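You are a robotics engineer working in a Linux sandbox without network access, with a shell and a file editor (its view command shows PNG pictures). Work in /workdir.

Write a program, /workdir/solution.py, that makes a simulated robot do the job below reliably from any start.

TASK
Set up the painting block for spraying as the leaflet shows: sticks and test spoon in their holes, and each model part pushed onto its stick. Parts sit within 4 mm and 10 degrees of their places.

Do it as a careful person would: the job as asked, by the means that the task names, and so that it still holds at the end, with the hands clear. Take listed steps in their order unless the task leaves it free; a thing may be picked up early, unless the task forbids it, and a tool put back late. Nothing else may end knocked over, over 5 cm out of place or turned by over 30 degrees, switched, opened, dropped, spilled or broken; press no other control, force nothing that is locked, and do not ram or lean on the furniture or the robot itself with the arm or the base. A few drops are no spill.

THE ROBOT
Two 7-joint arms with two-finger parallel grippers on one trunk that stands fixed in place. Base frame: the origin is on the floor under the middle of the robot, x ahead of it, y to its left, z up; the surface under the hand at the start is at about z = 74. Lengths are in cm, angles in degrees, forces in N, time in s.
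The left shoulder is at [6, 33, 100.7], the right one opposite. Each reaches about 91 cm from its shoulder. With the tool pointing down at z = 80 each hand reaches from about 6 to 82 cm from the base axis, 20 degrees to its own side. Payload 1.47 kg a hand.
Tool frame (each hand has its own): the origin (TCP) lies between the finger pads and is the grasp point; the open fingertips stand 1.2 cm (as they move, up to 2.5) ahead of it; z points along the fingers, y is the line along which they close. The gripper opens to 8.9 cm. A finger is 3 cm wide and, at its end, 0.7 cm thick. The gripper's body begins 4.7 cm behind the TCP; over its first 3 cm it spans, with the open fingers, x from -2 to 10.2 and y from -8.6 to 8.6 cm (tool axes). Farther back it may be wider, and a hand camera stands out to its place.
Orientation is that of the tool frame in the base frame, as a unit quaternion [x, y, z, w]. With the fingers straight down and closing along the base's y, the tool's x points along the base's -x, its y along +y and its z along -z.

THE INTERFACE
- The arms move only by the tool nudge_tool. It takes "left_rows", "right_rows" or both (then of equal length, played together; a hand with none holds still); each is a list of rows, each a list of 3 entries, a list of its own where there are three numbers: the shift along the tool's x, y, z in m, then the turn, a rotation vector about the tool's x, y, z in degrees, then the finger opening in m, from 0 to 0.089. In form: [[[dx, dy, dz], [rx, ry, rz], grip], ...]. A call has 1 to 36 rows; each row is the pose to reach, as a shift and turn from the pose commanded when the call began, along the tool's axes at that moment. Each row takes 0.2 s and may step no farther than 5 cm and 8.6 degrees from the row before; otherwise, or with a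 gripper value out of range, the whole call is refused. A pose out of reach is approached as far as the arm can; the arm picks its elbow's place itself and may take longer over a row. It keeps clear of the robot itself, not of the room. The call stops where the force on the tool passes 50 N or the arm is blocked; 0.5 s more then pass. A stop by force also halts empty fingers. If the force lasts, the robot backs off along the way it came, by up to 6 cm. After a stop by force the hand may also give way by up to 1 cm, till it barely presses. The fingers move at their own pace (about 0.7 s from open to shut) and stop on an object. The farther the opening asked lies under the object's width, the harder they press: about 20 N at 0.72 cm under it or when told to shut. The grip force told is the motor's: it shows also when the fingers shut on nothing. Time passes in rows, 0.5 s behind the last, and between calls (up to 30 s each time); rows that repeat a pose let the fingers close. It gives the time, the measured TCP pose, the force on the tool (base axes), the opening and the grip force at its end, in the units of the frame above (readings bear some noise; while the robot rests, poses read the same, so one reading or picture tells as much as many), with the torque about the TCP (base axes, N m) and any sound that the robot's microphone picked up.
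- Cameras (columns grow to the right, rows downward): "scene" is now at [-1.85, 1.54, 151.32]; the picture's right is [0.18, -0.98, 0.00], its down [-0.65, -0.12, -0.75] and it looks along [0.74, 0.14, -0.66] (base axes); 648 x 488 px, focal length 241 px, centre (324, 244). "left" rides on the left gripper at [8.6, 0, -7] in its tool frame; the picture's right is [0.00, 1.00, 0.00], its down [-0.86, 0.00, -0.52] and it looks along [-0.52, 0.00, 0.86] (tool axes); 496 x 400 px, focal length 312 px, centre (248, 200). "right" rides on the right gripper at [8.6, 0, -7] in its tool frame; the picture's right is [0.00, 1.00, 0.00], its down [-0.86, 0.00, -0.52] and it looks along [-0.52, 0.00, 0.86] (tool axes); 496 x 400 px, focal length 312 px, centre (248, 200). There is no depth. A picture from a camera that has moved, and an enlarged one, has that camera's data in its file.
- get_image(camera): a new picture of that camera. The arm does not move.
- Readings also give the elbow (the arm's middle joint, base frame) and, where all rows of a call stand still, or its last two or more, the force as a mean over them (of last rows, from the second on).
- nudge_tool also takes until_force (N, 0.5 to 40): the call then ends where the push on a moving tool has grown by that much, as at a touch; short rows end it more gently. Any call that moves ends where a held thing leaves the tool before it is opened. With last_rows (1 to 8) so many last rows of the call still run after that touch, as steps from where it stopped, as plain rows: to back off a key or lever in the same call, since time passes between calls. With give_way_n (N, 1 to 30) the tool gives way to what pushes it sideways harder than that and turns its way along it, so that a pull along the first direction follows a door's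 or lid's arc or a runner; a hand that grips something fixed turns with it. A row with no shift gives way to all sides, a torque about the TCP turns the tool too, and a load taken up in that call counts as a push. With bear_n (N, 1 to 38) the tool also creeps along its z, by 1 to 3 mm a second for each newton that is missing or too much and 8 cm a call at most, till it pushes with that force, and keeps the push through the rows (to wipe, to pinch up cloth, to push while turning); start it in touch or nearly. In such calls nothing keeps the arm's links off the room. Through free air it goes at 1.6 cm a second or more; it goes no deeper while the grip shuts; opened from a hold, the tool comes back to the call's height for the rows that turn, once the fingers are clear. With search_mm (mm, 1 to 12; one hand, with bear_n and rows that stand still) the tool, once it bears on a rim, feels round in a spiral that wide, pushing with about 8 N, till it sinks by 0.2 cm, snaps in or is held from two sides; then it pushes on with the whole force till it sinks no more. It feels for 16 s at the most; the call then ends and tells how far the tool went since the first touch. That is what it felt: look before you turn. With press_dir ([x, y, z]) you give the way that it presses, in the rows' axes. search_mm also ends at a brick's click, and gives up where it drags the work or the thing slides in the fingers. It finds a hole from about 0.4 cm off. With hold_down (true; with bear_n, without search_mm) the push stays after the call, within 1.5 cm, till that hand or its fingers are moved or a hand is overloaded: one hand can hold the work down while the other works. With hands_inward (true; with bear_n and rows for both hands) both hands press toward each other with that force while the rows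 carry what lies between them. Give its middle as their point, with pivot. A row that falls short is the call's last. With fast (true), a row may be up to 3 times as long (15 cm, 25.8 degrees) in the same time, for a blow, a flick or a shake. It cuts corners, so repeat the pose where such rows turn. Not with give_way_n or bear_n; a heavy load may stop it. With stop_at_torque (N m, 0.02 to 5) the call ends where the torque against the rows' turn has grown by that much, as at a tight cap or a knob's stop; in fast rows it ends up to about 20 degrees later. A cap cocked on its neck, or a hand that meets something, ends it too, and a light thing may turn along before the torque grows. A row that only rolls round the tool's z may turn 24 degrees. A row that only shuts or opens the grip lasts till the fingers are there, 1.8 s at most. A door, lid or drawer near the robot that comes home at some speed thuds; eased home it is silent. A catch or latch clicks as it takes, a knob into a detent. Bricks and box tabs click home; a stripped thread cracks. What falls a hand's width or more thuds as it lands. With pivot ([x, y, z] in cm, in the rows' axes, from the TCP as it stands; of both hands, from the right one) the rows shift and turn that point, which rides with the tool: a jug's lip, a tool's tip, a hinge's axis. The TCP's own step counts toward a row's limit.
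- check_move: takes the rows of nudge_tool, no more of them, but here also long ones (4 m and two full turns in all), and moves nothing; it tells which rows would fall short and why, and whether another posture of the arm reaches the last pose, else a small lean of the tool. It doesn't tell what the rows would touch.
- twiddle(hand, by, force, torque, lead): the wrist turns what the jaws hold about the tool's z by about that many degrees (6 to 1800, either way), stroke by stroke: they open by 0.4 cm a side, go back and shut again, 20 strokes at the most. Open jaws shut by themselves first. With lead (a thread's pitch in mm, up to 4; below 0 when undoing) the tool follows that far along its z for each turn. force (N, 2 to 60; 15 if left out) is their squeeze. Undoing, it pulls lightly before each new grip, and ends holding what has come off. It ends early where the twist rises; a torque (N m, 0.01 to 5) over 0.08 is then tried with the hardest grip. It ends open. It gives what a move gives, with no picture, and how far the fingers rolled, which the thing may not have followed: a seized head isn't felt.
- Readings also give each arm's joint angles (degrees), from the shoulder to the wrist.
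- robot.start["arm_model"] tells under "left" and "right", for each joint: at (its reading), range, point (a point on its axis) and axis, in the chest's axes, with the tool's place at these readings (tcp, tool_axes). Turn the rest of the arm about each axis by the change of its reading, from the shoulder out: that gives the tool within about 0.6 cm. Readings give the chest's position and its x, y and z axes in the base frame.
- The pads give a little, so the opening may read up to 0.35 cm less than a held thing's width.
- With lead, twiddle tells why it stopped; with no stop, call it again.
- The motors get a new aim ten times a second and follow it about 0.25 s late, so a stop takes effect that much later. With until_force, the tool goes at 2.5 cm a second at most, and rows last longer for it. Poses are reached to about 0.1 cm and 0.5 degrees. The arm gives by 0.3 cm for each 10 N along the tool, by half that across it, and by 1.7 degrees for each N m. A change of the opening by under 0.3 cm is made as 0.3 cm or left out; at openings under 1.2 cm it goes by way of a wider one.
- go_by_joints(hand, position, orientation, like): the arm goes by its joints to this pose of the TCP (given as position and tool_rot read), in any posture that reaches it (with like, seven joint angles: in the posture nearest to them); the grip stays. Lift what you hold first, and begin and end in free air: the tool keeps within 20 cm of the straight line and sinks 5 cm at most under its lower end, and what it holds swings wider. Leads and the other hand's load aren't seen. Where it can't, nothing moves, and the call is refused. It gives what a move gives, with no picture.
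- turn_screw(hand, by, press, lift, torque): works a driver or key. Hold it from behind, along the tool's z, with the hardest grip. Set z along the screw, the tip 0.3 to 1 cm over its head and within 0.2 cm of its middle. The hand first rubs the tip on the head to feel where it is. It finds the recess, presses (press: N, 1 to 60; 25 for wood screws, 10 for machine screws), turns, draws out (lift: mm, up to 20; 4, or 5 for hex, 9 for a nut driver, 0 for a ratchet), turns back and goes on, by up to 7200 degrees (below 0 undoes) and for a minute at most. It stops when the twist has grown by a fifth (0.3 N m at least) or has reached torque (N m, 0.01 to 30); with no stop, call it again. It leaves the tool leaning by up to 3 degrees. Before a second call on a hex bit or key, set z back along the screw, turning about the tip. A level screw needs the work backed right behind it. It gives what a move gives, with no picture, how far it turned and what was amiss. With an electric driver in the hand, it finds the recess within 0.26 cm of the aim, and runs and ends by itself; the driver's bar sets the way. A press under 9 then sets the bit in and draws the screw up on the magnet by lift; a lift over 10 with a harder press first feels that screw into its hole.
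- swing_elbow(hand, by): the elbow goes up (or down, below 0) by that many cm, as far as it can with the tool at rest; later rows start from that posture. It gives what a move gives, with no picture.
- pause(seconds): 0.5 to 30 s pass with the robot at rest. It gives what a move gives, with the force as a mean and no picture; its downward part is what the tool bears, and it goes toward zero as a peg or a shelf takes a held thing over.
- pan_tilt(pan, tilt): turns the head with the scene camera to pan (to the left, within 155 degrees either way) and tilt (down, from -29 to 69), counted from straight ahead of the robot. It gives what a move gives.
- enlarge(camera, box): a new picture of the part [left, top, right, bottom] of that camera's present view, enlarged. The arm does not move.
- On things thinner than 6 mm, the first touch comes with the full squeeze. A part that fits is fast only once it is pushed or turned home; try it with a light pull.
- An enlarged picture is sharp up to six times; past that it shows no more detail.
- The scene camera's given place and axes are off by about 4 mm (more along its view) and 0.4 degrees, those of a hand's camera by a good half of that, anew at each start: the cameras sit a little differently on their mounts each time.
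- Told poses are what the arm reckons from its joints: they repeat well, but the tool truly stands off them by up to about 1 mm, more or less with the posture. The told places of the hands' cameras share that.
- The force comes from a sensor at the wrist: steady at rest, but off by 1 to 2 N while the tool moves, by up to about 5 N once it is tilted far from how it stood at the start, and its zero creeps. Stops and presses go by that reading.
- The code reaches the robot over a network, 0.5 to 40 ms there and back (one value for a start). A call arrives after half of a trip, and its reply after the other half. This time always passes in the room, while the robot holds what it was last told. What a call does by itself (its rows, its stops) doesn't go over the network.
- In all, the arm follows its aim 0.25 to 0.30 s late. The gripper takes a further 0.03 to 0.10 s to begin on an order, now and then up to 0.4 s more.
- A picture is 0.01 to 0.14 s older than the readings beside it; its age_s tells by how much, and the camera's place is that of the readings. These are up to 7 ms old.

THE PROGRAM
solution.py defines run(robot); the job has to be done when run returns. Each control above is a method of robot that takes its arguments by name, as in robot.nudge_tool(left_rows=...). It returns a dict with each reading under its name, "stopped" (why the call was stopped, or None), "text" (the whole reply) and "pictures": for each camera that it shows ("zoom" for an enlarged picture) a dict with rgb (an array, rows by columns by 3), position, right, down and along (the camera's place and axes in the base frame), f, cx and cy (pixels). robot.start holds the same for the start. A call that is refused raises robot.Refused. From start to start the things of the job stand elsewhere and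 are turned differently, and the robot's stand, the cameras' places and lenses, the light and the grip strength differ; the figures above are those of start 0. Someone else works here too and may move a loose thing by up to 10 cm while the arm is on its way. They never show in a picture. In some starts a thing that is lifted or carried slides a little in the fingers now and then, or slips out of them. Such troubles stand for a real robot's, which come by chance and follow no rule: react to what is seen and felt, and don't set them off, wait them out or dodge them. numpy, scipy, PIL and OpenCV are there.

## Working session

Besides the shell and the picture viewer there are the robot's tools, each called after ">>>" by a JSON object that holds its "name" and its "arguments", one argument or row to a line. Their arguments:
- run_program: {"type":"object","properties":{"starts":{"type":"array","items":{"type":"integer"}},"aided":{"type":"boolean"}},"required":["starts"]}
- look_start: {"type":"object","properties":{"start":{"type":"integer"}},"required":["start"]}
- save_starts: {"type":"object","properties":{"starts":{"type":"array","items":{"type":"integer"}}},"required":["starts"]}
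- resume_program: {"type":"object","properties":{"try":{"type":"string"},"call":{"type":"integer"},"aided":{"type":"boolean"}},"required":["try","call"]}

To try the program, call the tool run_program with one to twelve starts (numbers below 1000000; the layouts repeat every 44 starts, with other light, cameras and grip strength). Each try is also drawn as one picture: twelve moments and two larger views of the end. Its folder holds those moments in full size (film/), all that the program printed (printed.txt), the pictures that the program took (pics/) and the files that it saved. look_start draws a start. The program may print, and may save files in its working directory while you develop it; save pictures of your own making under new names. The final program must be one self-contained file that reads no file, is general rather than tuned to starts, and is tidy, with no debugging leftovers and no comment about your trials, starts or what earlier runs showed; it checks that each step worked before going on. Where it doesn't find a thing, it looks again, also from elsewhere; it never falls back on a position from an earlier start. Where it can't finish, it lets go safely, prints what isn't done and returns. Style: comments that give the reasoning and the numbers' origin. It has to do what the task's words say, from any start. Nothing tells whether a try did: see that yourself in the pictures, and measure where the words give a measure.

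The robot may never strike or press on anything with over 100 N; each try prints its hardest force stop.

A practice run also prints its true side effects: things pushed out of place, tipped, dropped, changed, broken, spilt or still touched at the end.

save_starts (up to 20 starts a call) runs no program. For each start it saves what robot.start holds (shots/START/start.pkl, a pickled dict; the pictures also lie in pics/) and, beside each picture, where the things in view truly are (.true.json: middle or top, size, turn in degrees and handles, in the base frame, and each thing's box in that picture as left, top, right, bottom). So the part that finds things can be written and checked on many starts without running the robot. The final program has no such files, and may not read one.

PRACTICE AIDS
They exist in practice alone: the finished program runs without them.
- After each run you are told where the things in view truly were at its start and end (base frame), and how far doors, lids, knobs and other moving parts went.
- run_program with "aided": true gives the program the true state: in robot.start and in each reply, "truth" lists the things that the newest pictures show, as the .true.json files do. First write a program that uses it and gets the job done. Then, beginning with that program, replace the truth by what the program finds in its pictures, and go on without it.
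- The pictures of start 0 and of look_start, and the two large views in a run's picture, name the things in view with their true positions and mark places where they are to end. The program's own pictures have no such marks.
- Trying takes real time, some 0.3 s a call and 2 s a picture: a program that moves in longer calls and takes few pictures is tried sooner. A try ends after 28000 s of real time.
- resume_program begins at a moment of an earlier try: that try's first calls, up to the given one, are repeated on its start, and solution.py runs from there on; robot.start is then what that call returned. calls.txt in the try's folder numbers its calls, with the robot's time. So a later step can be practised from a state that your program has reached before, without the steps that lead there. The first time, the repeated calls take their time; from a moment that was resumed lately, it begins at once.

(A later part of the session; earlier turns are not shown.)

```bash
cd /workdir; cat dev/src/80_job.py
```

```text
# ------------------------------------------------------------------- the job

AWKWARD = 9  # a plan that costs more leaves under 4 mm of room, or has the arm near a limit
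MOST_TROUBLES = 34  # two for each thing
MOST_DRAGS = 8  # for each kind; what hasn't come free by then won't
DETOUR = 4  # what setting a thing down and taking it anew counts for
WELL_WITHIN = .75  # the share of the task's 4 mm that may be used up: a measurement is good to 1 mm
# Where to try after meeting a rim: (toward the camera, sideways). Holes catch from 1.7 mm off.
PROBES = ((0, 0), (0, 0), (.2, 0), (-.2, 0), (0, .2), (0, -.2))
# The fits are loose, so a hand that has no room to follow a thing home may let it slide the rest:
# the shares of the depth that may be left, and their costs.
SLIDES, SLIDE_COSTS = np.array([0, .3, .55]), (0, 3, 5)


class Job(Bench):

    def __init__(self, robot):
        super().__init__(robot)
        self.troubles, self.drags, self.put_aways = 0, Counter(), Counter()
        self.prepared = False
        self.sure = False  # whether all has gone as planned since the bench was last looked over

    # Handling

    def approach(self, plan):
        """Brings the hand to just over a thing; returns the plan's first tool pose as the thing now stands."""
        arm, thing, kind, slot = plan.arm, plan.thing, plan.thing.kind, self.slot_of(plan.thing)
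        tool = inverse(thing.pose) @ plan.pick

        def confirm(reach):
            self.locate(arm, thing, reach)
            if length(origin(thing.pose @ tool) - origin(plan.pick)) > 1:
                raise Trouble(f'the {kind.name} is not quite where it was')

        self.take_turn(arm)
        arm.opening = plan.opening
        self.go_over(arm, plan.pick, kind.solids, thing.pose, self.screens(thing))
        if slot:
            self.check_fixture(arm, slot.fixture)
        confirm(1.6)
        arm.reach(arm.overhead(thing.pose @ tool))
        overlap = apply(thing.pose, kind.points)[:, 2].max() - apply(plan.pick, arm.outer_points())[:, 2].min()
        arm.reach(shift((max(overlap, 2.2) + 1) * Z) @ thing.pose @ tool, 2.5)
        confirm(.6)
        return thing.pose @ tool

    def grasp(self, plan):
        arm, thing, target = plan.arm, plan.thing, self.approach(plan)
        arm.line(target, .4, until_force=6)
        if length(origin(arm.pose) - origin(target)) > .35:
            arm.give_up(target, f'the fingers stopped short of the {thing.kind.name}')
        arm.set_fingers(0)
        width = arm.width
        if abs(width - plan.hold.width) > PADS_GIVE:
            arm.set_fingers(plan.opening)
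            self.forget(thing)
            arm.give_up(target, f'the fingers closed to {width} cm instead of on the {thing.kind.name}')
        arm.load, arm.hold, arm.grip = thing, plan.hold, inverse(arm.pose) @ thing.pose
        self.take_out(thing)

    def carry(self, plan):
        out = plan.thing.pose[:3, 2] if self.slot_of(plan.thing) else Z
        self.grasp(plan)
        plan.arm.reach(shift(STRAIGHT_LIFT * out) @ plan.arm.pose, 1.0)
        self.deliver(plan.arm, plan.place)

    def drag(self, plan):
        arm, thing, way = plan.arm, plan.thing, origin(plan.place) - origin(plan.pick)
        self.drags[thing.kind] += 1
        arm.line(shift(-.4 * Z) @ self.approach(plan), .2, until_force=3)
        touch = shift(-.12 * Z) @ arm.pose  # the arm gives that much under 4 N
        arm.line(touch)
        arm.line(shift(way) @ touch, .4, until_force=9)
        self.forget(thing)
        thing.pose = shift((origin(arm.pose) - origin(touch)) / 2) @ thing.pose  # it may have slid or rolled
        arm.reach(shift(STRAIGHT_LIFT * Z) @ arm.pose, 1.0)
        self.examine(thing)

    def deliver(self, arm, place):
        slot = self.slot_at(arm.load.kind, place @ arm.grip)
        if slot:
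            self.mount(arm, place, slot)
        else:
            self.set_down(arm, place)

    @staticmethod
    def aim(arm, place, goal, height=0.0):
        """The tool pose like `place` that has the held thing `height` over a goal pose."""
        spin = 0 if arm.load.kind.keyed else yaw_of(inverse(goal) @ place @ arm.grip)
        return shift(height * Z) @ goal @ turn(Z, spin) @ inverse(arm.grip)

    def mount(self, arm, place, slot):
        """Brings the held thing into its hole or onto its stick. Thing and target are measured
        by the same camera just before, so that its errors cancel."""
        name, stick, across = arm.load.kind.name, slot.stick(), place[:3, 1] * [1, 1, 0]
        planned = (place @ arm.grip - slot.goal())[2, 3]
        slide = min(SLIDES * slot.depth, key=lambda height: abs(height - planned))

        def tool(height):
            return self.aim(arm, place, slot.goal(), height)

        views = []
        for forth, aside in PROBES:
            target = (stick.kind.solids, stick.pose) if stick else (slot.marks, slot.fixture.pose)
            self.go_over(arm, tool(0), *target, self.screens(stick))
            self.check_fixture(arm, slot.fixture)
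            if stick:
                self.locate(arm, stick)
            views = self.check_grip(arm, *views)
            if np.isinf(arm.effort(tool(slide)[None], arm.hold.opening(RELEASE_SLACK), self.obstacles(stick), 0)):
                raise Trouble(f'as the {name} now sits in the fingers, they have no room')
            arm.reach(arm.overhead(tool(0)))
            arm.reach(tool(slot.depth + 1), 2.0)
            if stick:
                self.locate(arm, stick)
            else:
                self.check_hole(arm, slot)
            self.check_grip(arm, *views)
            probe = shift(forth * np.cross(Z, across) + aside * across)
            if not arm.line(probe @ tool(slot.depth + .7), .3, until_force=5):
                arm.line(probe @ tool(slide or -.8), .15, until_force=5)
            short = arm.pose[2, 3] - tool(0)[2, 3]
            if slot.depth - short > min(.7, (slot.depth - slide) / 2):  # well past the rim
                return self.seat(arm, slot, probe, slide)
            # The rim's height is known, so the touch tells how low the thing hangs in the fingers.
            arm.grip = inverse(arm.pose) @ shift((slot.depth - short) * Z) @ arm.pose @ arm.grip
            arm.reach(shift(STRAIGHT_LIFT * Z) @ arm.pose, 1.0)
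            self.go_over_mat(arm)
            views = self.check_grip(arm)
        arm.give_up(place, f'the {name} stops on the rim')

    def seat(self, arm, slot, probe=np.eye(4), slide=0):
        """Pushes the held thing home. A stick has so much play that its part can lean nearly 4 mm
        off, so it is drawn upright, and a third farther because it lags in the socket."""
        home = probe @ self.aim(arm, arm.pose, slot.ideal())
        home[:2, 3] += (home[:2, 3] - arm.pose[:2, 3]) / 3
        arm.line(shift((arm.pose[2, 3] - home[2, 3]) * Z) @ home, .1, until_force=6)
        if not slide and arm.pose[2, 3] - home[2, 3] > .15:
            arm.line(shift(-.8 * Z) @ home, .15, until_force=9)
        slot.thing = arm.load
        self.check_release(arm, self.let_go(arm))

    def set_down(self, arm, place):
        """Lowers the held thing until it touches the table."""
        kind, goal = arm.load.kind, place @ arm.grip
        steady = kind in PARTS and stands(arm.load.pose) and stands(goal)
        arm.travel(arm.overhead(place), self.obstacles())
        self.check_grip(arm)
        arm.reach(shift(3.5 * Z) @ goal @ inverse(arm.grip), 2.5)
        arm.line(shift(-.6 * Z) @ goal @ inverse(arm.grip), .25, until_force=4)
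        thing = self.let_go(arm)
        if steady:
            thing.pose = upright(*origin(thing.pose)[:2], TABLE, yaw_of(thing.pose))
            self.check_release(arm, thing)
        else:
            self.forget(thing)
            self.examine(thing)

    @staticmethod
    def let_go(arm):
        thing, arm.load = arm.load, None
        thing.pose = arm.pose @ arm.grip
        arm.set_fingers(arm.hold.opening(RELEASE_SLACK))
        arm.reach(shift(STRAIGHT_LIFT * Z) @ arm.pose, 1.0)
        return thing

    def check_release(self, arm, thing):
        self.go_over(arm, arm.pose, thing.kind.solids, thing.pose, self.screens(thing))
        self.locate(arm, thing)

    # Planning

    def cheapest(self, things, goals, limit=np.inf, extra=0, beneath=None):
        """The best plan to bring one of the things to one of the goal poses, each with its `extra` cost."""
        best = NO_PLAN
        for thing in things:
            plan, = plan_moves(self.arms, [thing], goals, self.obstacles(thing, beneath), min(limit, best.cost), extra)
            best = plan if plan.arm else best
        return best

    def stopovers(self, thing, stance=np.eye(4)):
        """The thing as it could wait in a stance: on the mat or, if it can't stand alone, in a hole."""
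        kind = thing.kind
        if kind in PARTS or not stands(stance):
            spots = self.free_spots(thing)
        else:
            spots = [origin(slot.ideal()) for slot in self.open_slots(kind)
                     if slot.fixture is self.stand or slot.kind is kind]
        yaws = range(0, 360, 360 if kind.on_end(stance) else 30)
        return [Thing(kind, upright(*spot, yaw) @ stance) for spot in spots for yaw in yaws]

    def plan_relay(self, things, goals, limit=np.inf, extra=0, beneath=None, stance=np.eye(4)):
        """The first of two moves by way of a stopover, with the cost of both."""
        waits = self.stopovers(things[0], stance)
        seconds = plan_moves(self.arms, waits, goals, self.obstacles(things[0], beneath), limit - DETOUR, extra)
        seconds = [plan for plan in seconds if plan.arm]
        onward = [plan.cost + DETOUR for plan in seconds for _ in alike(plan.thing)]
        return self.cheapest(things, all_alike([plan.thing for plan in seconds]), limit, np.array(onward))

    def plan_righting(self, thing):
        """Yields moves toward standing a fallen thing up, the most direct first. The hand can tip it by about
        100 degrees at a time, and may let a part go at half the lean from which it would right itself."""
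        kind, lean = thing.kind, lean_of(thing.pose)
        stages, resting = [all_alike(self.stopovers(thing))[::2]], kind.flat_stances[1] @ inverse(unrolled(thing))
        if kind in PARTS:
            leans = turn(X, (-14, 14)) if kind is TANK else turn(Y, (-25, 25))
            stages = [(stages[0] @ leans[:, None]).reshape(-1, 4, 4)] if lean < 135 else []
            stages.append(all_alike([wait for stance in kind.stances[1:] if 50 < lean - lean_of(stance) < 100
                                     for wait in self.stopovers(thing, stance)]))
            resting = thing.pose
        resting = kind.settled(shift(-Thing(kind, resting).middle()) @ resting, 0)
        for goals in stages:
            yield self.cheapest([thing], goals)
        for goals in stages:
            yield self.plan_relay([thing], goals, stance=resting)
        yield from self.plan_freeing(thing)

    def plan_aside(self, part, point, distance):
        """The best plan to set a standing part down more than `distance` from a point."""
        waits = [wait for wait in self.stopovers(part) if length(wait.middle() - point) > distance]
        return self.cheapest([part], all_alike(waits))

    def plan_clearing(self, thing):
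        """Yields moves for a part that is on a fixture, or that the things on the block would later wall in."""
        now = self.cheapest([thing], alike(thing))
        later, = plan_moves(self.arms, [thing], alike(thing), self.obstacles(thing) + self.obstacles_to_come())
        if not now.arm:
            yield from self.plan_freeing(thing)
        elif thing.pose[2, 3] > TABLE + 1 or later.cost > max(AWKWARD, now.cost + 5):
            yield self.plan_aside(thing, thing.middle(), 2)

    def plan_freeing(self, thing):
        """Yields moves that give the fingers more room at a thing: of its neighbours, or by dragging it."""
        near = thing.kind.size / 2 + 4
        for other in self.loose():
            if other is not thing and stands(other.pose) and length(other.middle() - thing.middle()) < near:
                yield self.plan_aside(other, thing.middle(), near + 1)
        ways, gains = self.ways_out(thing)
        if stands(thing.pose):  # to where a hand can take it
            ways = ways[:, 2:][np.isfinite(gains[:, 2:])]
            ends = [Thing(thing.kind, shift(way) @ thing.pose) for way in ways]
            plans = plan_moves(self.arms, ends, all_alike(self.stopovers(thing))[::3], self.obstacles(thing))
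            options = [(way, plan.cost + length(way) / 4) for way, plan in zip(ways, plans) if plan.arm]
        else:
            options = [(line[gain.argmax()], -2 * gain.max()) for line, gain in zip(ways, gains) if gain.max() > .5]
        if self.drags[thing.kind] < MOST_DRAGS:
            yield plan_drags(self.arms, thing, options, self.obstacles(thing))

    # Steps

    def tidy(self):
        """Finds what is missing, stands up what has fallen, and moves what is in the way.
        Returns whether anything was moved."""
        for moves in range(8):
            self.seek()
            ways = [self.plan_clearing(thing) if stands(thing.pose) else self.plan_righting(thing)
                    for thing in self.loose()]
            plan = next((plan for plan in itertools.chain(*ways) if plan.arm), None)
            if not plan:
                return moves > 0
            (self.carry if plan.hold else self.drag)(plan)
        return True

    def make_room(self, guest, stick):
        """Takes a part off the block again if it keeps the hands from the place of another thing.
        The next round puts it back."""
        parts = [slot.thing for slot in self.block.slots if slot.under and slot.thing]
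        for part in [None] + sorted(parts, key=lambda part: length(part.middle() - guest.middle()))[:3]:
            if plan_moves(self.arms, [guest], alike(guest), self.obstacles(guest, stick, part))[0].arm:
                plan = self.plan_aside(part, part.middle(), 0) if part else NO_PLAN
                if plan.arm:
                    self.carry(plan)
                return

    def fill(self, slot):
        """Puts a thing into a slot, if there is one and a way for it."""
        if not self.unplaced(slot.kind):
            self.tidy()
        things, stick = self.unplaced(slot.kind), slot.stick()
        if slot.thing or not things or (slot.under and not stick):
            return
        ends = [Thing(slot.kind, shift(height * Z) @ slot.goal()) for height in SLIDES * slot.depth]
        goals, extra = all_alike(ends), np.repeat(SLIDE_COSTS, len(alike(ends[0])))
        extra *= 10 if slot.kind is SPOON else 1  # nothing keeps it from twisting as it slides
        self.make_room(ends[-1], stick)
        plan = self.cheapest(things, goals, np.inf, extra, stick)
        if plan.cost > AWKWARD:
            relay = self.plan_relay(things, goals, plan.cost, extra, stick)
            if relay.arm:
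                self.carry(relay)
                plan = self.cheapest([relay.thing], goals, np.inf, extra, stick)
        if plan.arm:
            self.carry(plan)
        elif self.tidy():
            raise Trouble(f'there was no way yet to bring a {slot.kind.name} to its place')

    def finish(self, slot):
        """Fills a slot and, if need be, takes hold of its thing again to set it straight."""
        if not slot.thing:
            self.fill(slot)
        for _ in range(2):
            if WELL_WITHIN < slot.miss() < np.inf:
                if slot.miss() > 1:
                    self.make_room(slot.thing, slot.stick())
                plan = self.cheapest([slot.thing], alike(slot.thing), beneath=slot.stick())
                if plan.arm:
                    self.grasp(plan)
                    self.seat(plan.arm, slot)

    def put_away(self, arm):
        """Empties a hand: at a stopover or, failing that, straight down onto a free spot."""
        if arm.load and not arm.holds():
            self.forget(arm.load)
            arm.load = None
        if not arm.load:
            return
        self.put_aways[arm.load] += 1
        hopeless = self.put_aways[arm.load] > 3 and arm.load.kind not in PARTS  # it won't go into a hole like this
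        for stance in arm.load.kind.flat_stances[hopeless:]:
            goals = all_alike(self.stopovers(arm.load, stance))
            cost, = tool_costs(arm, goals, arm.grip[None], arm.hold.opening(RELEASE_SLACK), self.obstacles())
            if np.isfinite(cost).any():
                return self.deliver(arm, goals[cost.argmin()] @ inverse(arm.grip))
        held = Thing(arm.load.kind, arm.pose @ arm.grip)
        spot, *_ = self.free_spots(arm.load) + [HANDY]
        self.set_down(arm, held.kind.settled(shift(spot - held.bulk()) @ held.pose, TABLE) @ inverse(arm.grip))

    def restore(self):
        for arm in self.arms:
            self.put_away(arm)
        if self.prepared:
            self.survey()
        else:
            self.prepare()
        self.prepared = self.sure = True
        self.tidy()

    def persist(self, step, *arguments):
        """Tries a step a few times, putting the bench in order after each trouble."""
        for _ in range(5):
            try:
                if not self.sure:
                    self.restore()
                return step(*arguments)
            except (Trouble, self.robot.Refused) as trouble:
                print(f'Trouble: {trouble}.')
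                self.sure = False
                self.troubles += 1
            if self.troubles > MOST_TROUBLES:
                raise Trouble('too much has gone wrong')
        if not self.prepared:
            raise Trouble('the work could not be found')

    def work(self):
        for _ in range(3):
            for slot in self.block.slots:
                self.persist(self.finish, slot)
            self.persist(self.inspect)
            if all(slot.miss() <= WELL_WITHIN for slot in self.block.slots):
                break

    def withdraw(self):
        """Leaves the hands empty and clear, however the work went."""
        for arm in self.arms * 2:
            try:
                self.put_away(arm)
                arm.park(self.obstacles() if self.prepared else None)
            except (Trouble, self.robot.Refused) as trouble:
                print(f'Trouble: {trouble}.')


def run(robot):
    job = Job(robot)
    try:
        job.work()
    except Trouble as trouble:
        print(f'Giving up: {trouble}.')
    finally:
        job.withdraw()
    undone = [str(slot) for slot in job.block.slots if slot.miss() > 1]
    print('Not in place: ' + ', '.join(undone) + '.' if undone else 'Everything is in its place.')
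```

```bash
cd /workdir; cat > dev/mm.py <<'E'
import sys,glob
from PIL import Image, ImageDraw
d=sys.argv[1]; ns=sys.argv[2:]
W,H=400,322; C=5
im=Image.new('RGB',(W*C,H*((len(ns)+C-1)//C))); dr=ImageDraw.Draw(im)
for i,n in enumerate(ns):
    f=glob.glob(f'/workdir/runs/{d}/pics/{int(n):03d}_*.png')[0]
    a=Image.open(f).convert('RGB'); a.thumbnail((W,H)); im.paste(a,((i%C)*W,(i//C)*H)); dr.text(((i%C)*W+4,(i//C)*H+4),f.split('/')[-1],fill=(255,255,0))
im.save('/workdir/dev/m.png')
E
python3 dev/mm.py 027_start29 40 212 216 222 338 341 350 355 366 369 376 383 390 397 404 420 427 428 431 432
```

```text
(no output)
```

View /workdir/dev/m.png

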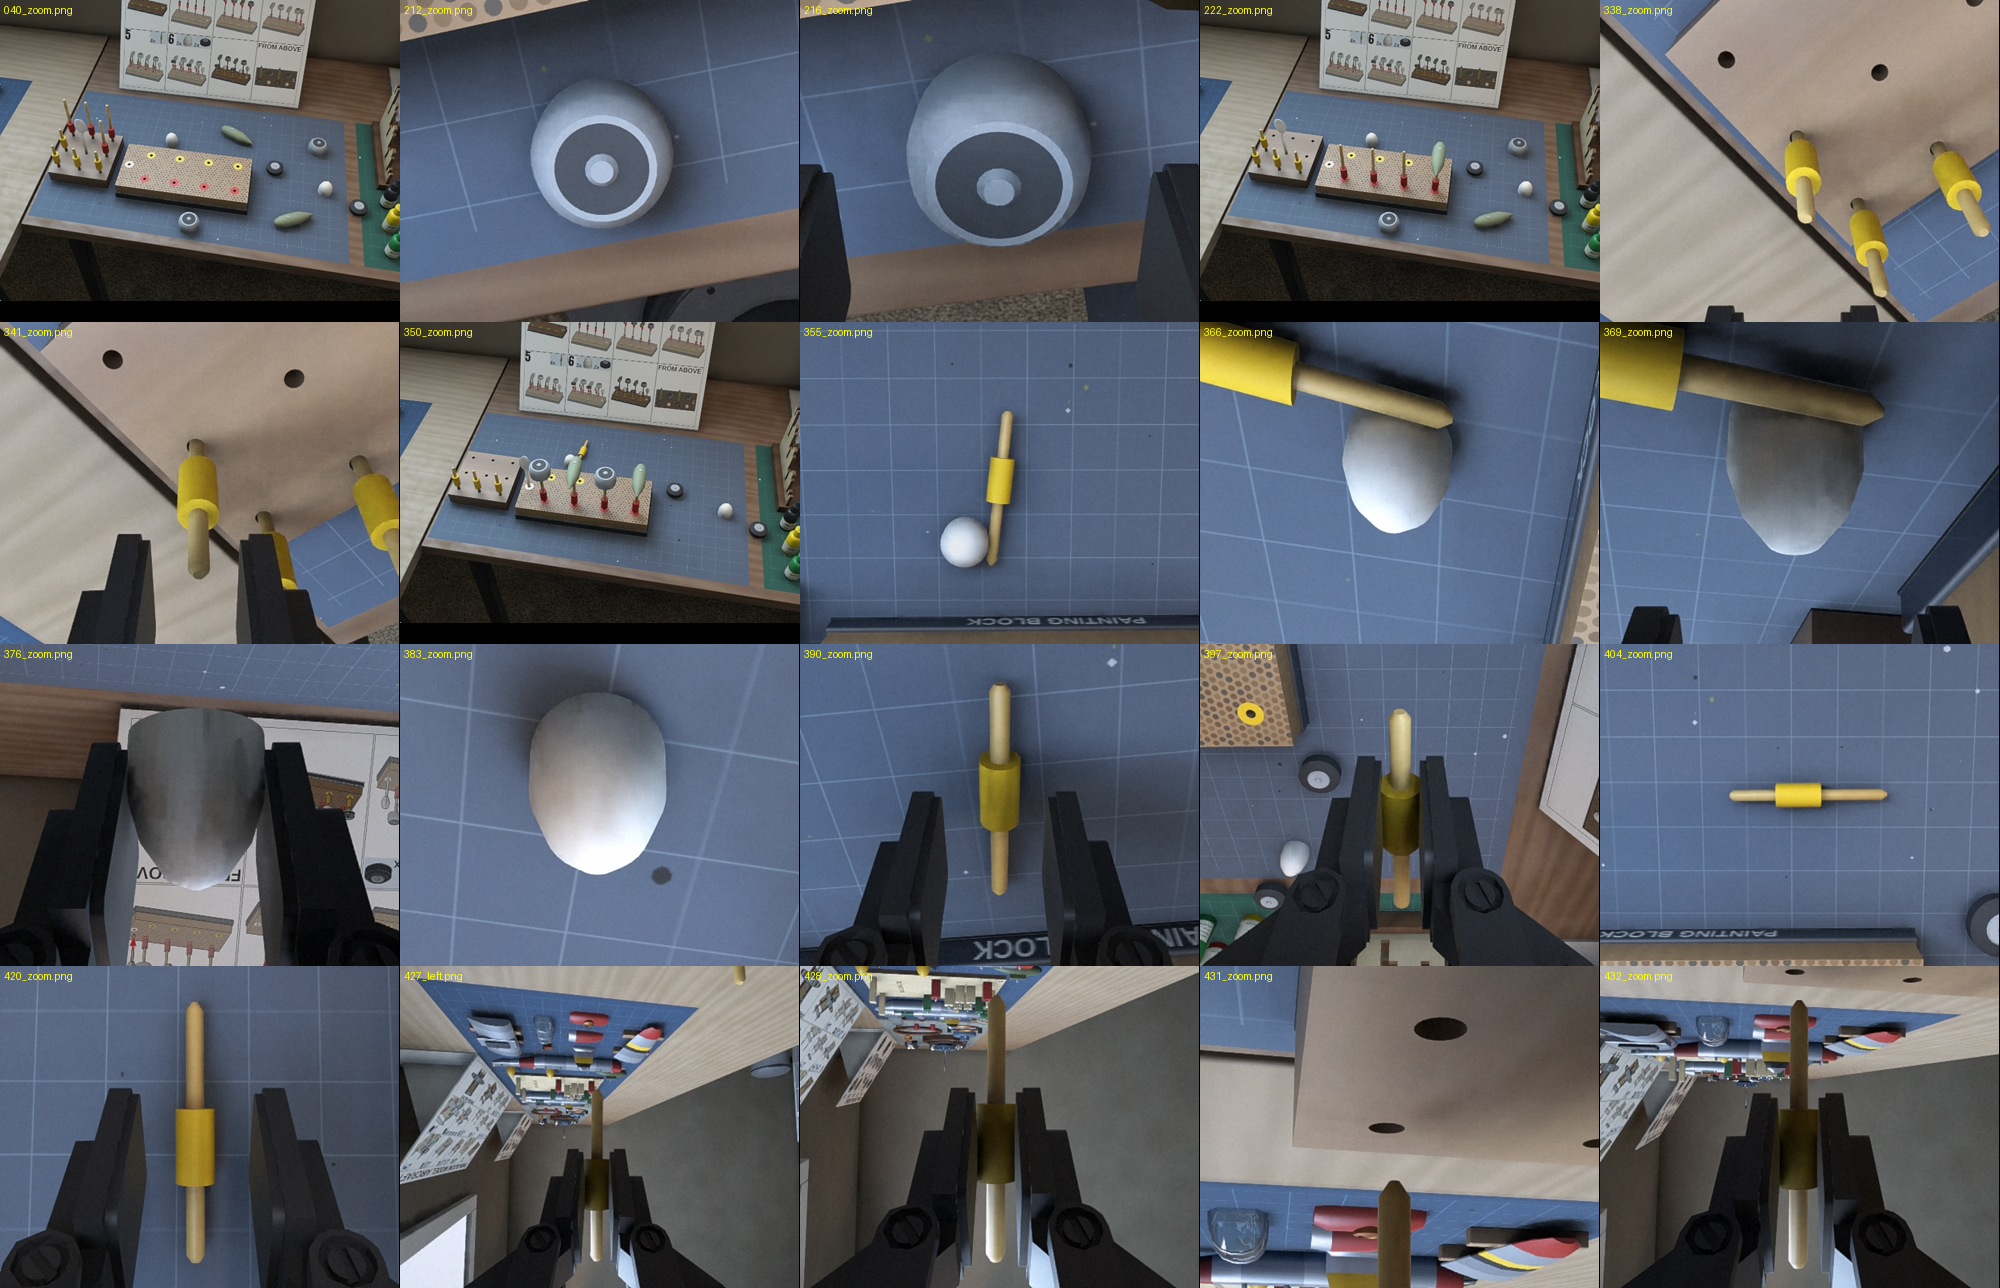

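```bash
cd /workdir; python3 dev/mm.py 027_start29 439 440 443 444 456 457 468 469 477 481 587 590 600 604 618 625 636 648 656 665; sed -n 168,195p runs/027_start29/calls.txt | tr '\n' ';'; echo; sed -n 385,445p runs/027_start29/calls.txt | tr '\n' ';'
```

```text
168 326.4 s nudge_tool;169 326.4 s get_image;170 326.5 s enlarge;171 326.9 s enlarge;172 328.9 s nudge_tool;173 329.6 s nudge_tool;174 329.6 s enlarge;175 330.0 s enlarge;176 332.7 s nudge_tool;177 337.3 s nudge_tool;178 338.6 s nudge_tool;179 339.7 s nudge_tool;180 341.1 s nudge_tool;181 342.2 s nudge_tool;182 342.2 s enlarge;183 345.4 s nudge_tool;184 345.4 s enlarge;185 346.2 s nudge_tool;186 347.8 s nudge_tool;187 347.8 s enlarge;188 349.4 s nudge_tool;189 351.4 s nudge_tool;190 355.4 s nudge_tool;191 357.0 s go_by_joints;192 357.0 s get_image;193 357.0 s enlarge;194 370.8 s nudge_tool;195 370.8 s enlarge;
385 815.9 s go_by_joints;386 815.9 s get_image;387 816.0 s enlarge;388 818.0 s nudge_tool;389 820.1 s nudge_tool;390 820.1 s enlarge;391 820.2 s enlarge;392 823.4 s nudge_tool;393 825.8 s nudge_tool;394 827.1 s nudge_tool;395 828.8 s nudge_tool;396 834.8 s nudge_tool;397 834.8 s get_image;398 835.0 s enlarge;399 836.9 s nudge_tool;400 838.8 s nudge_tool;401 838.8 s enlarge;402 838.9 s enlarge;403 842.2 s nudge_tool;404 844.6 s nudge_tool;405 845.9 s nudge_tool;406 847.7 s nudge_tool;407 849.9 s nudge_tool;408 849.9 s get_image;409 850.0 s enlarge;410 851.9 s nudge_tool;411 853.8 s nudge_tool;412 853.9 s enlarge;413 854.0 s enlarge;414 857.1 s nudge_tool;415 859.2 s nudge_tool;416 860.6 s nudge_tool;417 862.3 s nudge_tool;418 864.8 s nudge_tool;419 864.8 s get_image;420 864.9 s enlarge;421 866.9 s nudge_tool;422 868.8 s nudge_tool;423 868.8 s enlarge;424 868.9 s enlarge;425 872.0 s nudge_tool;426 876.9 s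 nudge_tool;427 877.6 s nudge_tool;428 878.7 s nudge_tool;429 880.1 s nudge_tool;430 882.0 s nudge_tool;431 883.4 s nudge_tool;432 883.4 s enlarge;433 887.3 s nudge_tool;434 887.3 s get_image;435 887.3 s enlarge;436 917.1 s nudge_tool;437 917.1 s get_image;438 917.3 s enlarge;439 918.8 s nudge_tool;440 919.9 s nudge_tool;441 919.9 s enlarge;442 922.9 s nudge_tool;443 924.2 s nudge_tool;444 925.6 s nudge_tool;445 927.4 s nudge_tool;
```

View /workdir/dev/m.png

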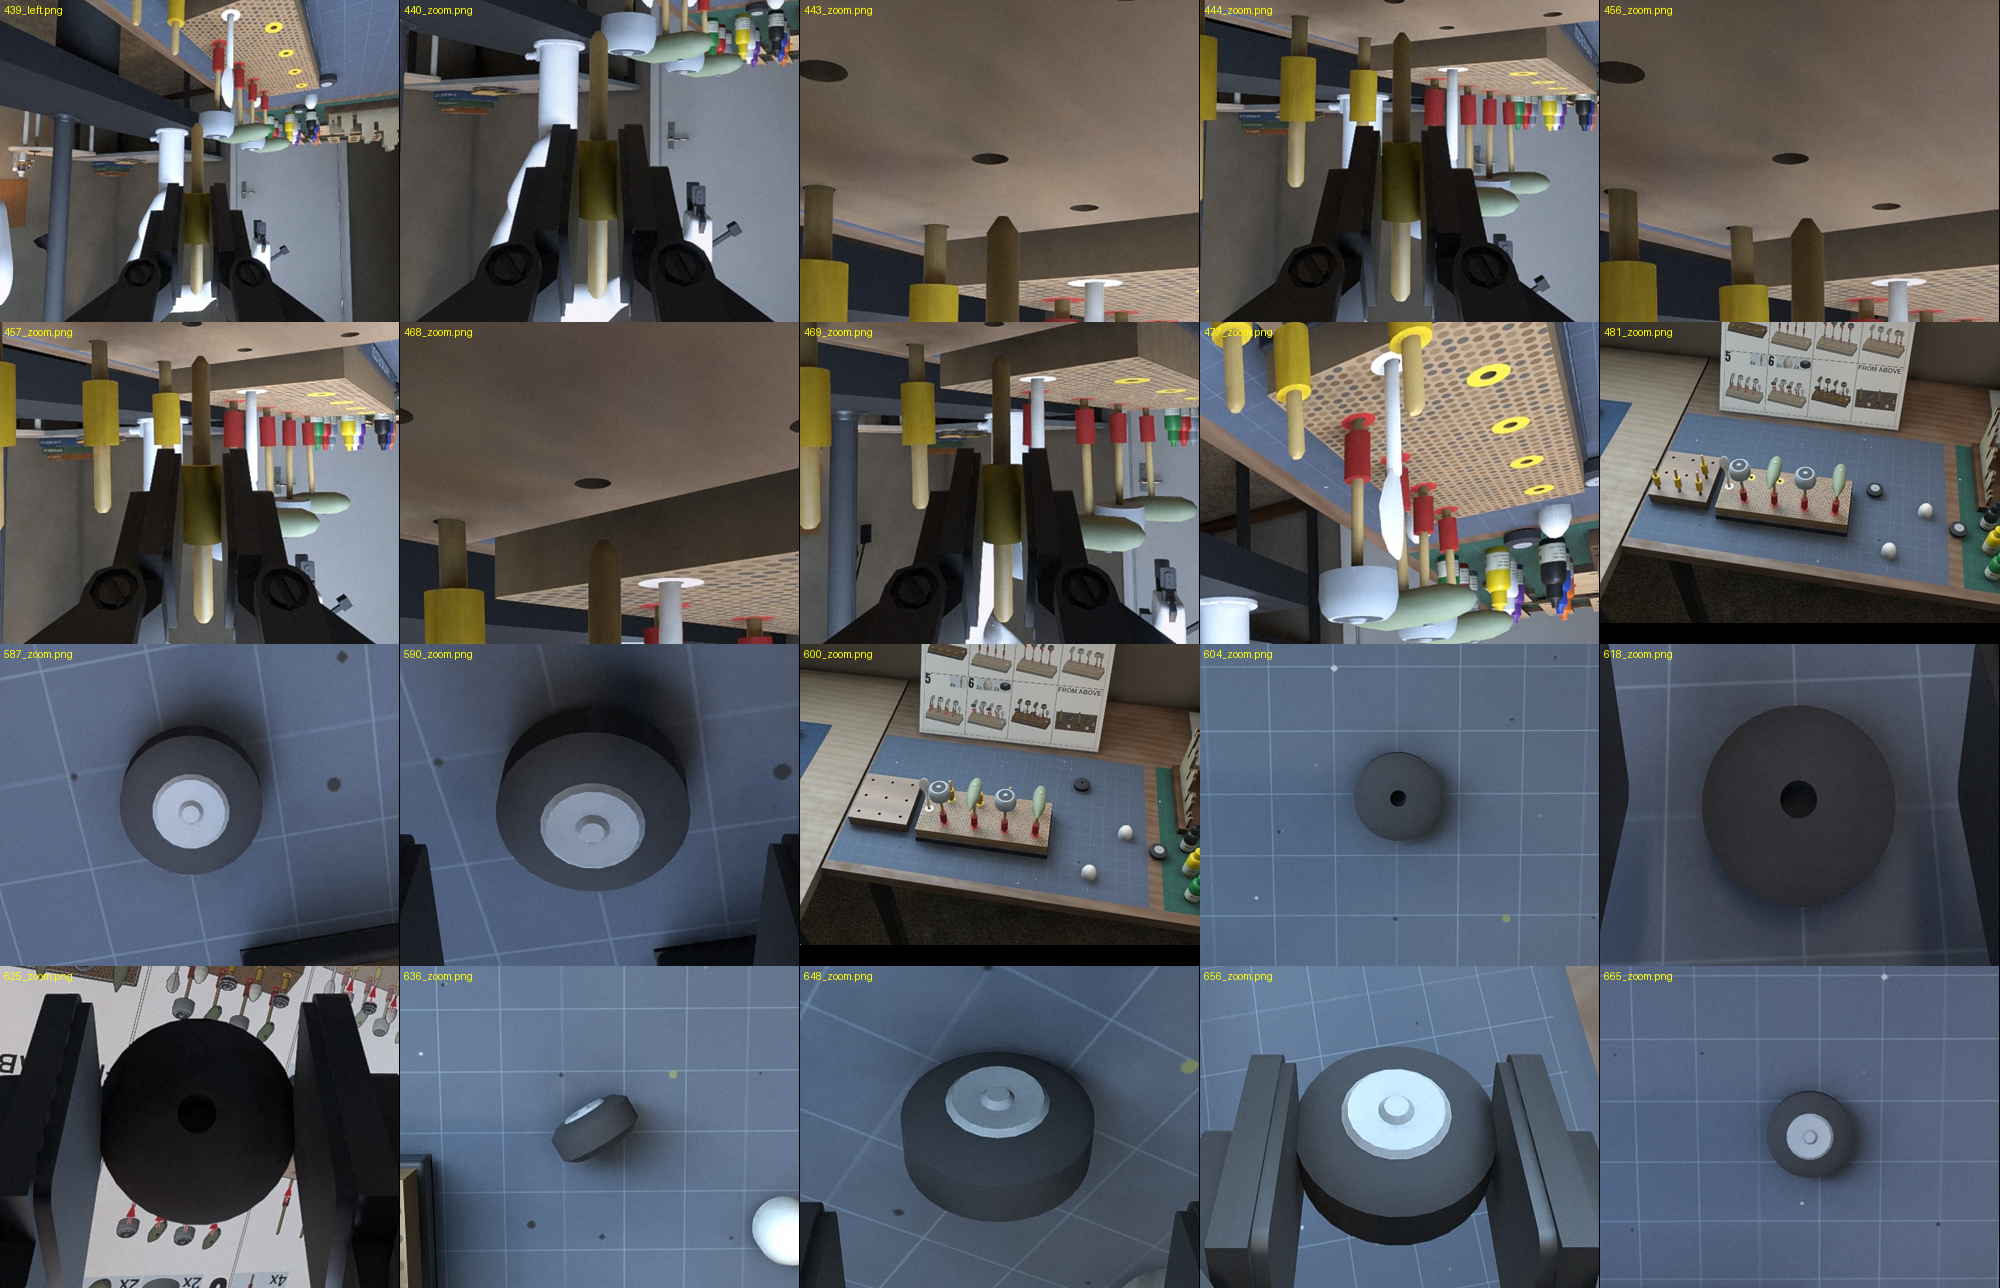

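```bash
cd /workdir; cat dev/src/40_room.py; cat runs/027_start29/pics/216_zoom.json; sed -n 1,140p dev/src/70_bench.py
```

```text
# ------------------------------------------------------------ room for a hand
# A hand comes and goes from above, so an obstacle is a column from the table up to its top.

def columns(bodies):
    """Columns round the (solids, pose): middle, direction, half length and width, corner radius, top."""
    rows = []
    for solids, pose in bodies:
        for solid in solids:
            points = apply(pose, solid.points)
            rounded, top = len(points) > 8, points[:, 2].max()
            for depth, lower in ((.5, 0), (99, .4)) if rounded else ((99, 0),):  # round things taper upward
                middle, size, angle = cv2.minAreaRect(points[points[:, 2] > top - depth, :2].astype(np.float32))
                radius = rounded * min(size) / 2
                rows.append((*middle, np.radians(angle), size[0] / 2 - radius, size[1] / 2 - radius,
                             radius, top - lower))
    return rows


def beside(points, column):
    """The level distance of points from a column."""
    x, y, angle, half_a, half_b, radius, _ = column
    dx, dy = points[..., 0] - x, points[..., 1] - y
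    a = np.abs(dx * np.cos(angle) + dy * np.sin(angle)) - half_a
    b = np.abs(dy * np.cos(angle) - dx * np.sin(angle)) - half_b
    return np.sqrt(np.maximum(a, 0) ** 2 + np.maximum(b, 0) ** 2) - radius


def surroundings(points, obstacles, level):
    """For points on a level: the gap to the nearest column that rises above it, and the room for
    a hand, to which tall columns count as nearer. More room than 6.5 is of no use."""
    obstacles = np.array([column for column in obstacles if column[6] > level + .5])
    gaps = beside(points[..., None, :], obstacles.T)
    return gaps.min(-1), np.minimum((gaps - np.minimum(obstacles[:, 6] - level, 14) / 4).min(-1), 6.5)


def clearance(points, radii, obstacles, enough=2.0):
    """For each set of balls (sets by balls by 3), the least gap to the obstacles."""
    gaps, obstacles = np.full(len(points), enough), np.reshape(obstacles, (-1, 7))
    for first in range(0, len(radii), 50):  # a few neighbouring balls come near few columns
        some, radius = points[:, first:first + 50], radii[first:first + 50]
        low, high = some.min(1), some.max(1)
        reach = enough + radius.max()
        near = beside((low + high)[:, None] / 2, obstacles.T) < length((high - low)[:, None, :2]) / 2 + reach
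        near &= low[:, 2:] < obstacles[:, 6] + reach
        for index in np.flatnonzero(near.any(0)):
            sets, column = near[:, index], obstacles[index]
            aside, over = np.maximum(beside(some[sets], column), 0), np.maximum(some[sets, :, 2] - column[6], 0)
            gaps[sets] = np.minimum(gaps[sets], (np.sqrt(aside ** 2 + over ** 2) - radius).min(1))
    return gaps


@functools.lru_cache
def hand_solids(opening):
    return [box(*sides) for sides in finger_boxes(opening)]


@functools.lru_cache
def hand_balls(opening):
    """Balls over the hand's surface in the tool frame. Its bulk gets a margin, its fingers none."""
    points, radii = [], []
    for boxes, spacing, radius in ((finger_boxes(opening), .8, 0), (BODY_BOXES, 1.5, .3)):
        for sides in boxes:
            lines = [np.linspace(a, b, int(np.ceil((b - a) / spacing)) + 1) for a, b in sides]
            grid = np.array(list(itertools.product(*lines)))
            grid = grid[np.any((grid == grid.min(0)) | (grid == grid.max(0)), axis=1)]
            points.append(grid)
            radii.append(np.full(len(grid), float(radius)))
    return np.concatenate(points), np.concatenate(radii)


def spread_over(poses, points):
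    """The points of a frame for each of many poses of it."""
    return points @ poses[:, :3, :3].transpose(0, 2, 1) + origin(poses)[:, None]


def leaflet_steps(pose):
    """A leaflet as a flight of steps, so that a hand may reach in before its slope."""
    return [box((x, x + 1), (-21, 21), (0, (x + 1) * np.sqrt(3))) for x in range(15)], pose


def neighbouring_work(mat):
    """The paint rack kit on the right of the mat: bottles, the rack's base and steps, its leaflet."""
    kit = [box((-16, -2), (-70, -36.2), (0, 5.2)), box((-15.5, -2.5), (-70, -36.7), (0, 7.7)),
           box((-.3, 18.3), (-70, -35.7), (0, 1.2))]
    kit += [box((x, x + 3), (-70, -37.3), (0, 6.8 + .45 * x)) for x in range(0, 18, 3)]
    return [(kit, shift(mat)), leaflet_steps(shift(mat + [19, -63, 0]))]
{"position": [52.48, 9.19, 87.61], "right": [-0.1572, -0.9876, -0.0005], "down": [-0.8857, 0.1408, 0.4422], "along": [-0.4367, 0.07, -0.8969], "f": 856.2, "cx": 249.4, "cy": 117.8, "age_s": 0.031}

# ----------------------------------------------------------------- the bench

SEEN = .45  # a true match scores 0.6 to 0.85, bare table or another thing mostly under 0.4
HANDY = np.array([50, 0, TABLE])  # both arms reach here with ease
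VIEWING = (29, 38)  # distances at which a hand camera takes in the block, and a sixth of the bench


class Thing:
    def __init__(self, kind, pose):
        self.kind, self.pose = kind, pose

    def middle(self):
        return apply(self.pose, self.kind.height / 2 * Z)

    def bulk(self):
        return apply(self.pose, self.kind.solids[0].middle)


class Fixture:
    """The block or the stand: something flat with holes."""

    def __init__(self, name, solids, top, depth):
        self.name, self.solids, self.top, self.depth = name, solids, top, depth
        self.pose, self.slots = np.eye(4), []

    def heights(self, points):
        """Its height over the table under each of the points."""
        own = apply(inverse(self.pose), points)
        return self.top * np.all(np.abs(own[..., :2]) < self.solids[1].points[:, :2].max(0), axis=-1)

    def move(self, pose):
        for slot in self.slots:
            if slot.thing:
                slot.thing.pose = pose @ inverse(self.pose) @ slot.thing.pose
        self.pose = pose


class Slot:
    """A place for a thing: in a hole of a fixture, or on the stick of the slot `under`."""

    def __init__(self, fixture, kind, hole, ring=None, under=None):
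        self.fixture, self.kind, self.hole, self.under = fixture, kind, hole, under
        self.marks = hole_marks(hole, fixture.top, ring)
        self.depth = kind.socket or fixture.depth
        self.thing = None
        fixture.slots.append(self)

    def __str__(self):
        number = [slot for slot in self.fixture.slots if slot.kind is self.kind].index(self) + 1
        return f'{self.kind.name} {number}'

    def stick(self):
        return self.under and self.under.thing

    def pivot(self):
        """The middle of the hole, about which a stick leans in its play."""
        return shift(apply(self.fixture.pose, [*self.hole, self.fixture.top - self.fixture.depth / 2]))

    def ideal(self):
        """The pose that the leaflet shows. Tanks lie across the block, tails away from the yellow
        row; the spoon has its back to that row."""
        height = self.fixture.top - self.fixture.depth + (self.under.kind.height - self.depth if self.under else 0)
        return self.fixture.pose @ upright(*self.hole, height, 90 if self.kind is TANK else 0)

    def goal(self):
        """The ideal pose, moved to where the top of the stick leans."""
        if not self.stick():
            return self.ideal()
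        top = self.under.kind.height * Z
        return shift(apply(self.stick().pose, top) - apply(self.under.ideal(), top)) @ self.ideal()

    def miss(self):
        """How far its thing is off, as a share of the 4 mm and 10 degrees that the task allows."""
        if not self.thing or self.thing.kind is not self.kind:
            return np.inf
        off = inverse(self.ideal()) @ self.thing.pose
        angle = length(rotvec(off)) if self.kind.keyed else lean_of(off)
        return max(length(self.thing.middle() - Thing(self.kind, self.ideal()).middle()) / .4, angle / 10)


def make_block():
    """The block with its slots in the order of the leaflet's steps 2 to 6."""
    block = Fixture('block', BLOCK, BLOCK_TOP, BLOCK_HOLE_DEPTH)

    def add_row(kind, holes, ring, parts):
        for stick, part in zip([Slot(block, kind, hole, ring) for hole in holes], parts * 2):
            Slot(block, part, stick.hole, under=stick)

    add_row(TALL, RED_HOLES, 'red', (TANK, COWLING))
    Slot(block, SPOON, WHITE_HOLE, 'white')
    add_row(SHORT, YELLOW_HOLES, 'yellow', (WHEEL, SPINNER))
    return block


def make_stand():
    stand = Fixture('stand', STAND, STAND_TOP, STAND_HOLE_DEPTH)
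    for kind, hole in STAND_HOLES:
        slot = Slot(stand, kind, hole)
        slot.thing = Thing(kind, slot.ideal())
    return stand


class Bench:
    """What is where, and the looks that keep that up to date."""

    def __init__(self, robot):
        self.robot = robot
        self.arms = [Arm(robot, 'right'), Arm(robot, 'left')]
        self.fixtures = self.block, self.stand = make_block(), make_stand()
        self.slots = self.stand.slots + self.block.slots
        self.things = [slot.thing for slot in self.stand.slots]
        self.head_mount = np.eye(4)
        self.mat = self.leaflet = self.first_view = None
        self.vain_searches = Counter()

    def slot_of(self, thing):
        return next((slot for slot in self.slots if slot.thing is thing), None)

    def open_slots(self, kind):
        """The empty slots that a kind of thing would go into, whether it belongs there or not."""
        return [slot for slot in self.slots if not slot.thing and (slot.stick() if kind in PARTS else not slot.under)]

    def slot_at(self, kind, pose):
        return next((slot for slot in self.open_slots(kind)
                     if stands(pose) and length(origin(slot.ideal()) - origin(pose)) < slot.depth), None)

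    def loose(self):
        return [thing for thing in self.things if not self.slot_of(thing)]

    def unplaced(self, kind):
        placed = [slot.thing for slot in self.block.slots if slot.kind is kind]
        return [thing for thing in self.things if thing.kind is kind and thing not in placed and stands(thing.pose)]

    def missing(self, kind):
        return sum(slot.kind is kind for slot in self.block.slots) - sum(thing.kind is kind for thing in self.things)

    def take_out(self, thing):
        if self.slot_of(thing):
```

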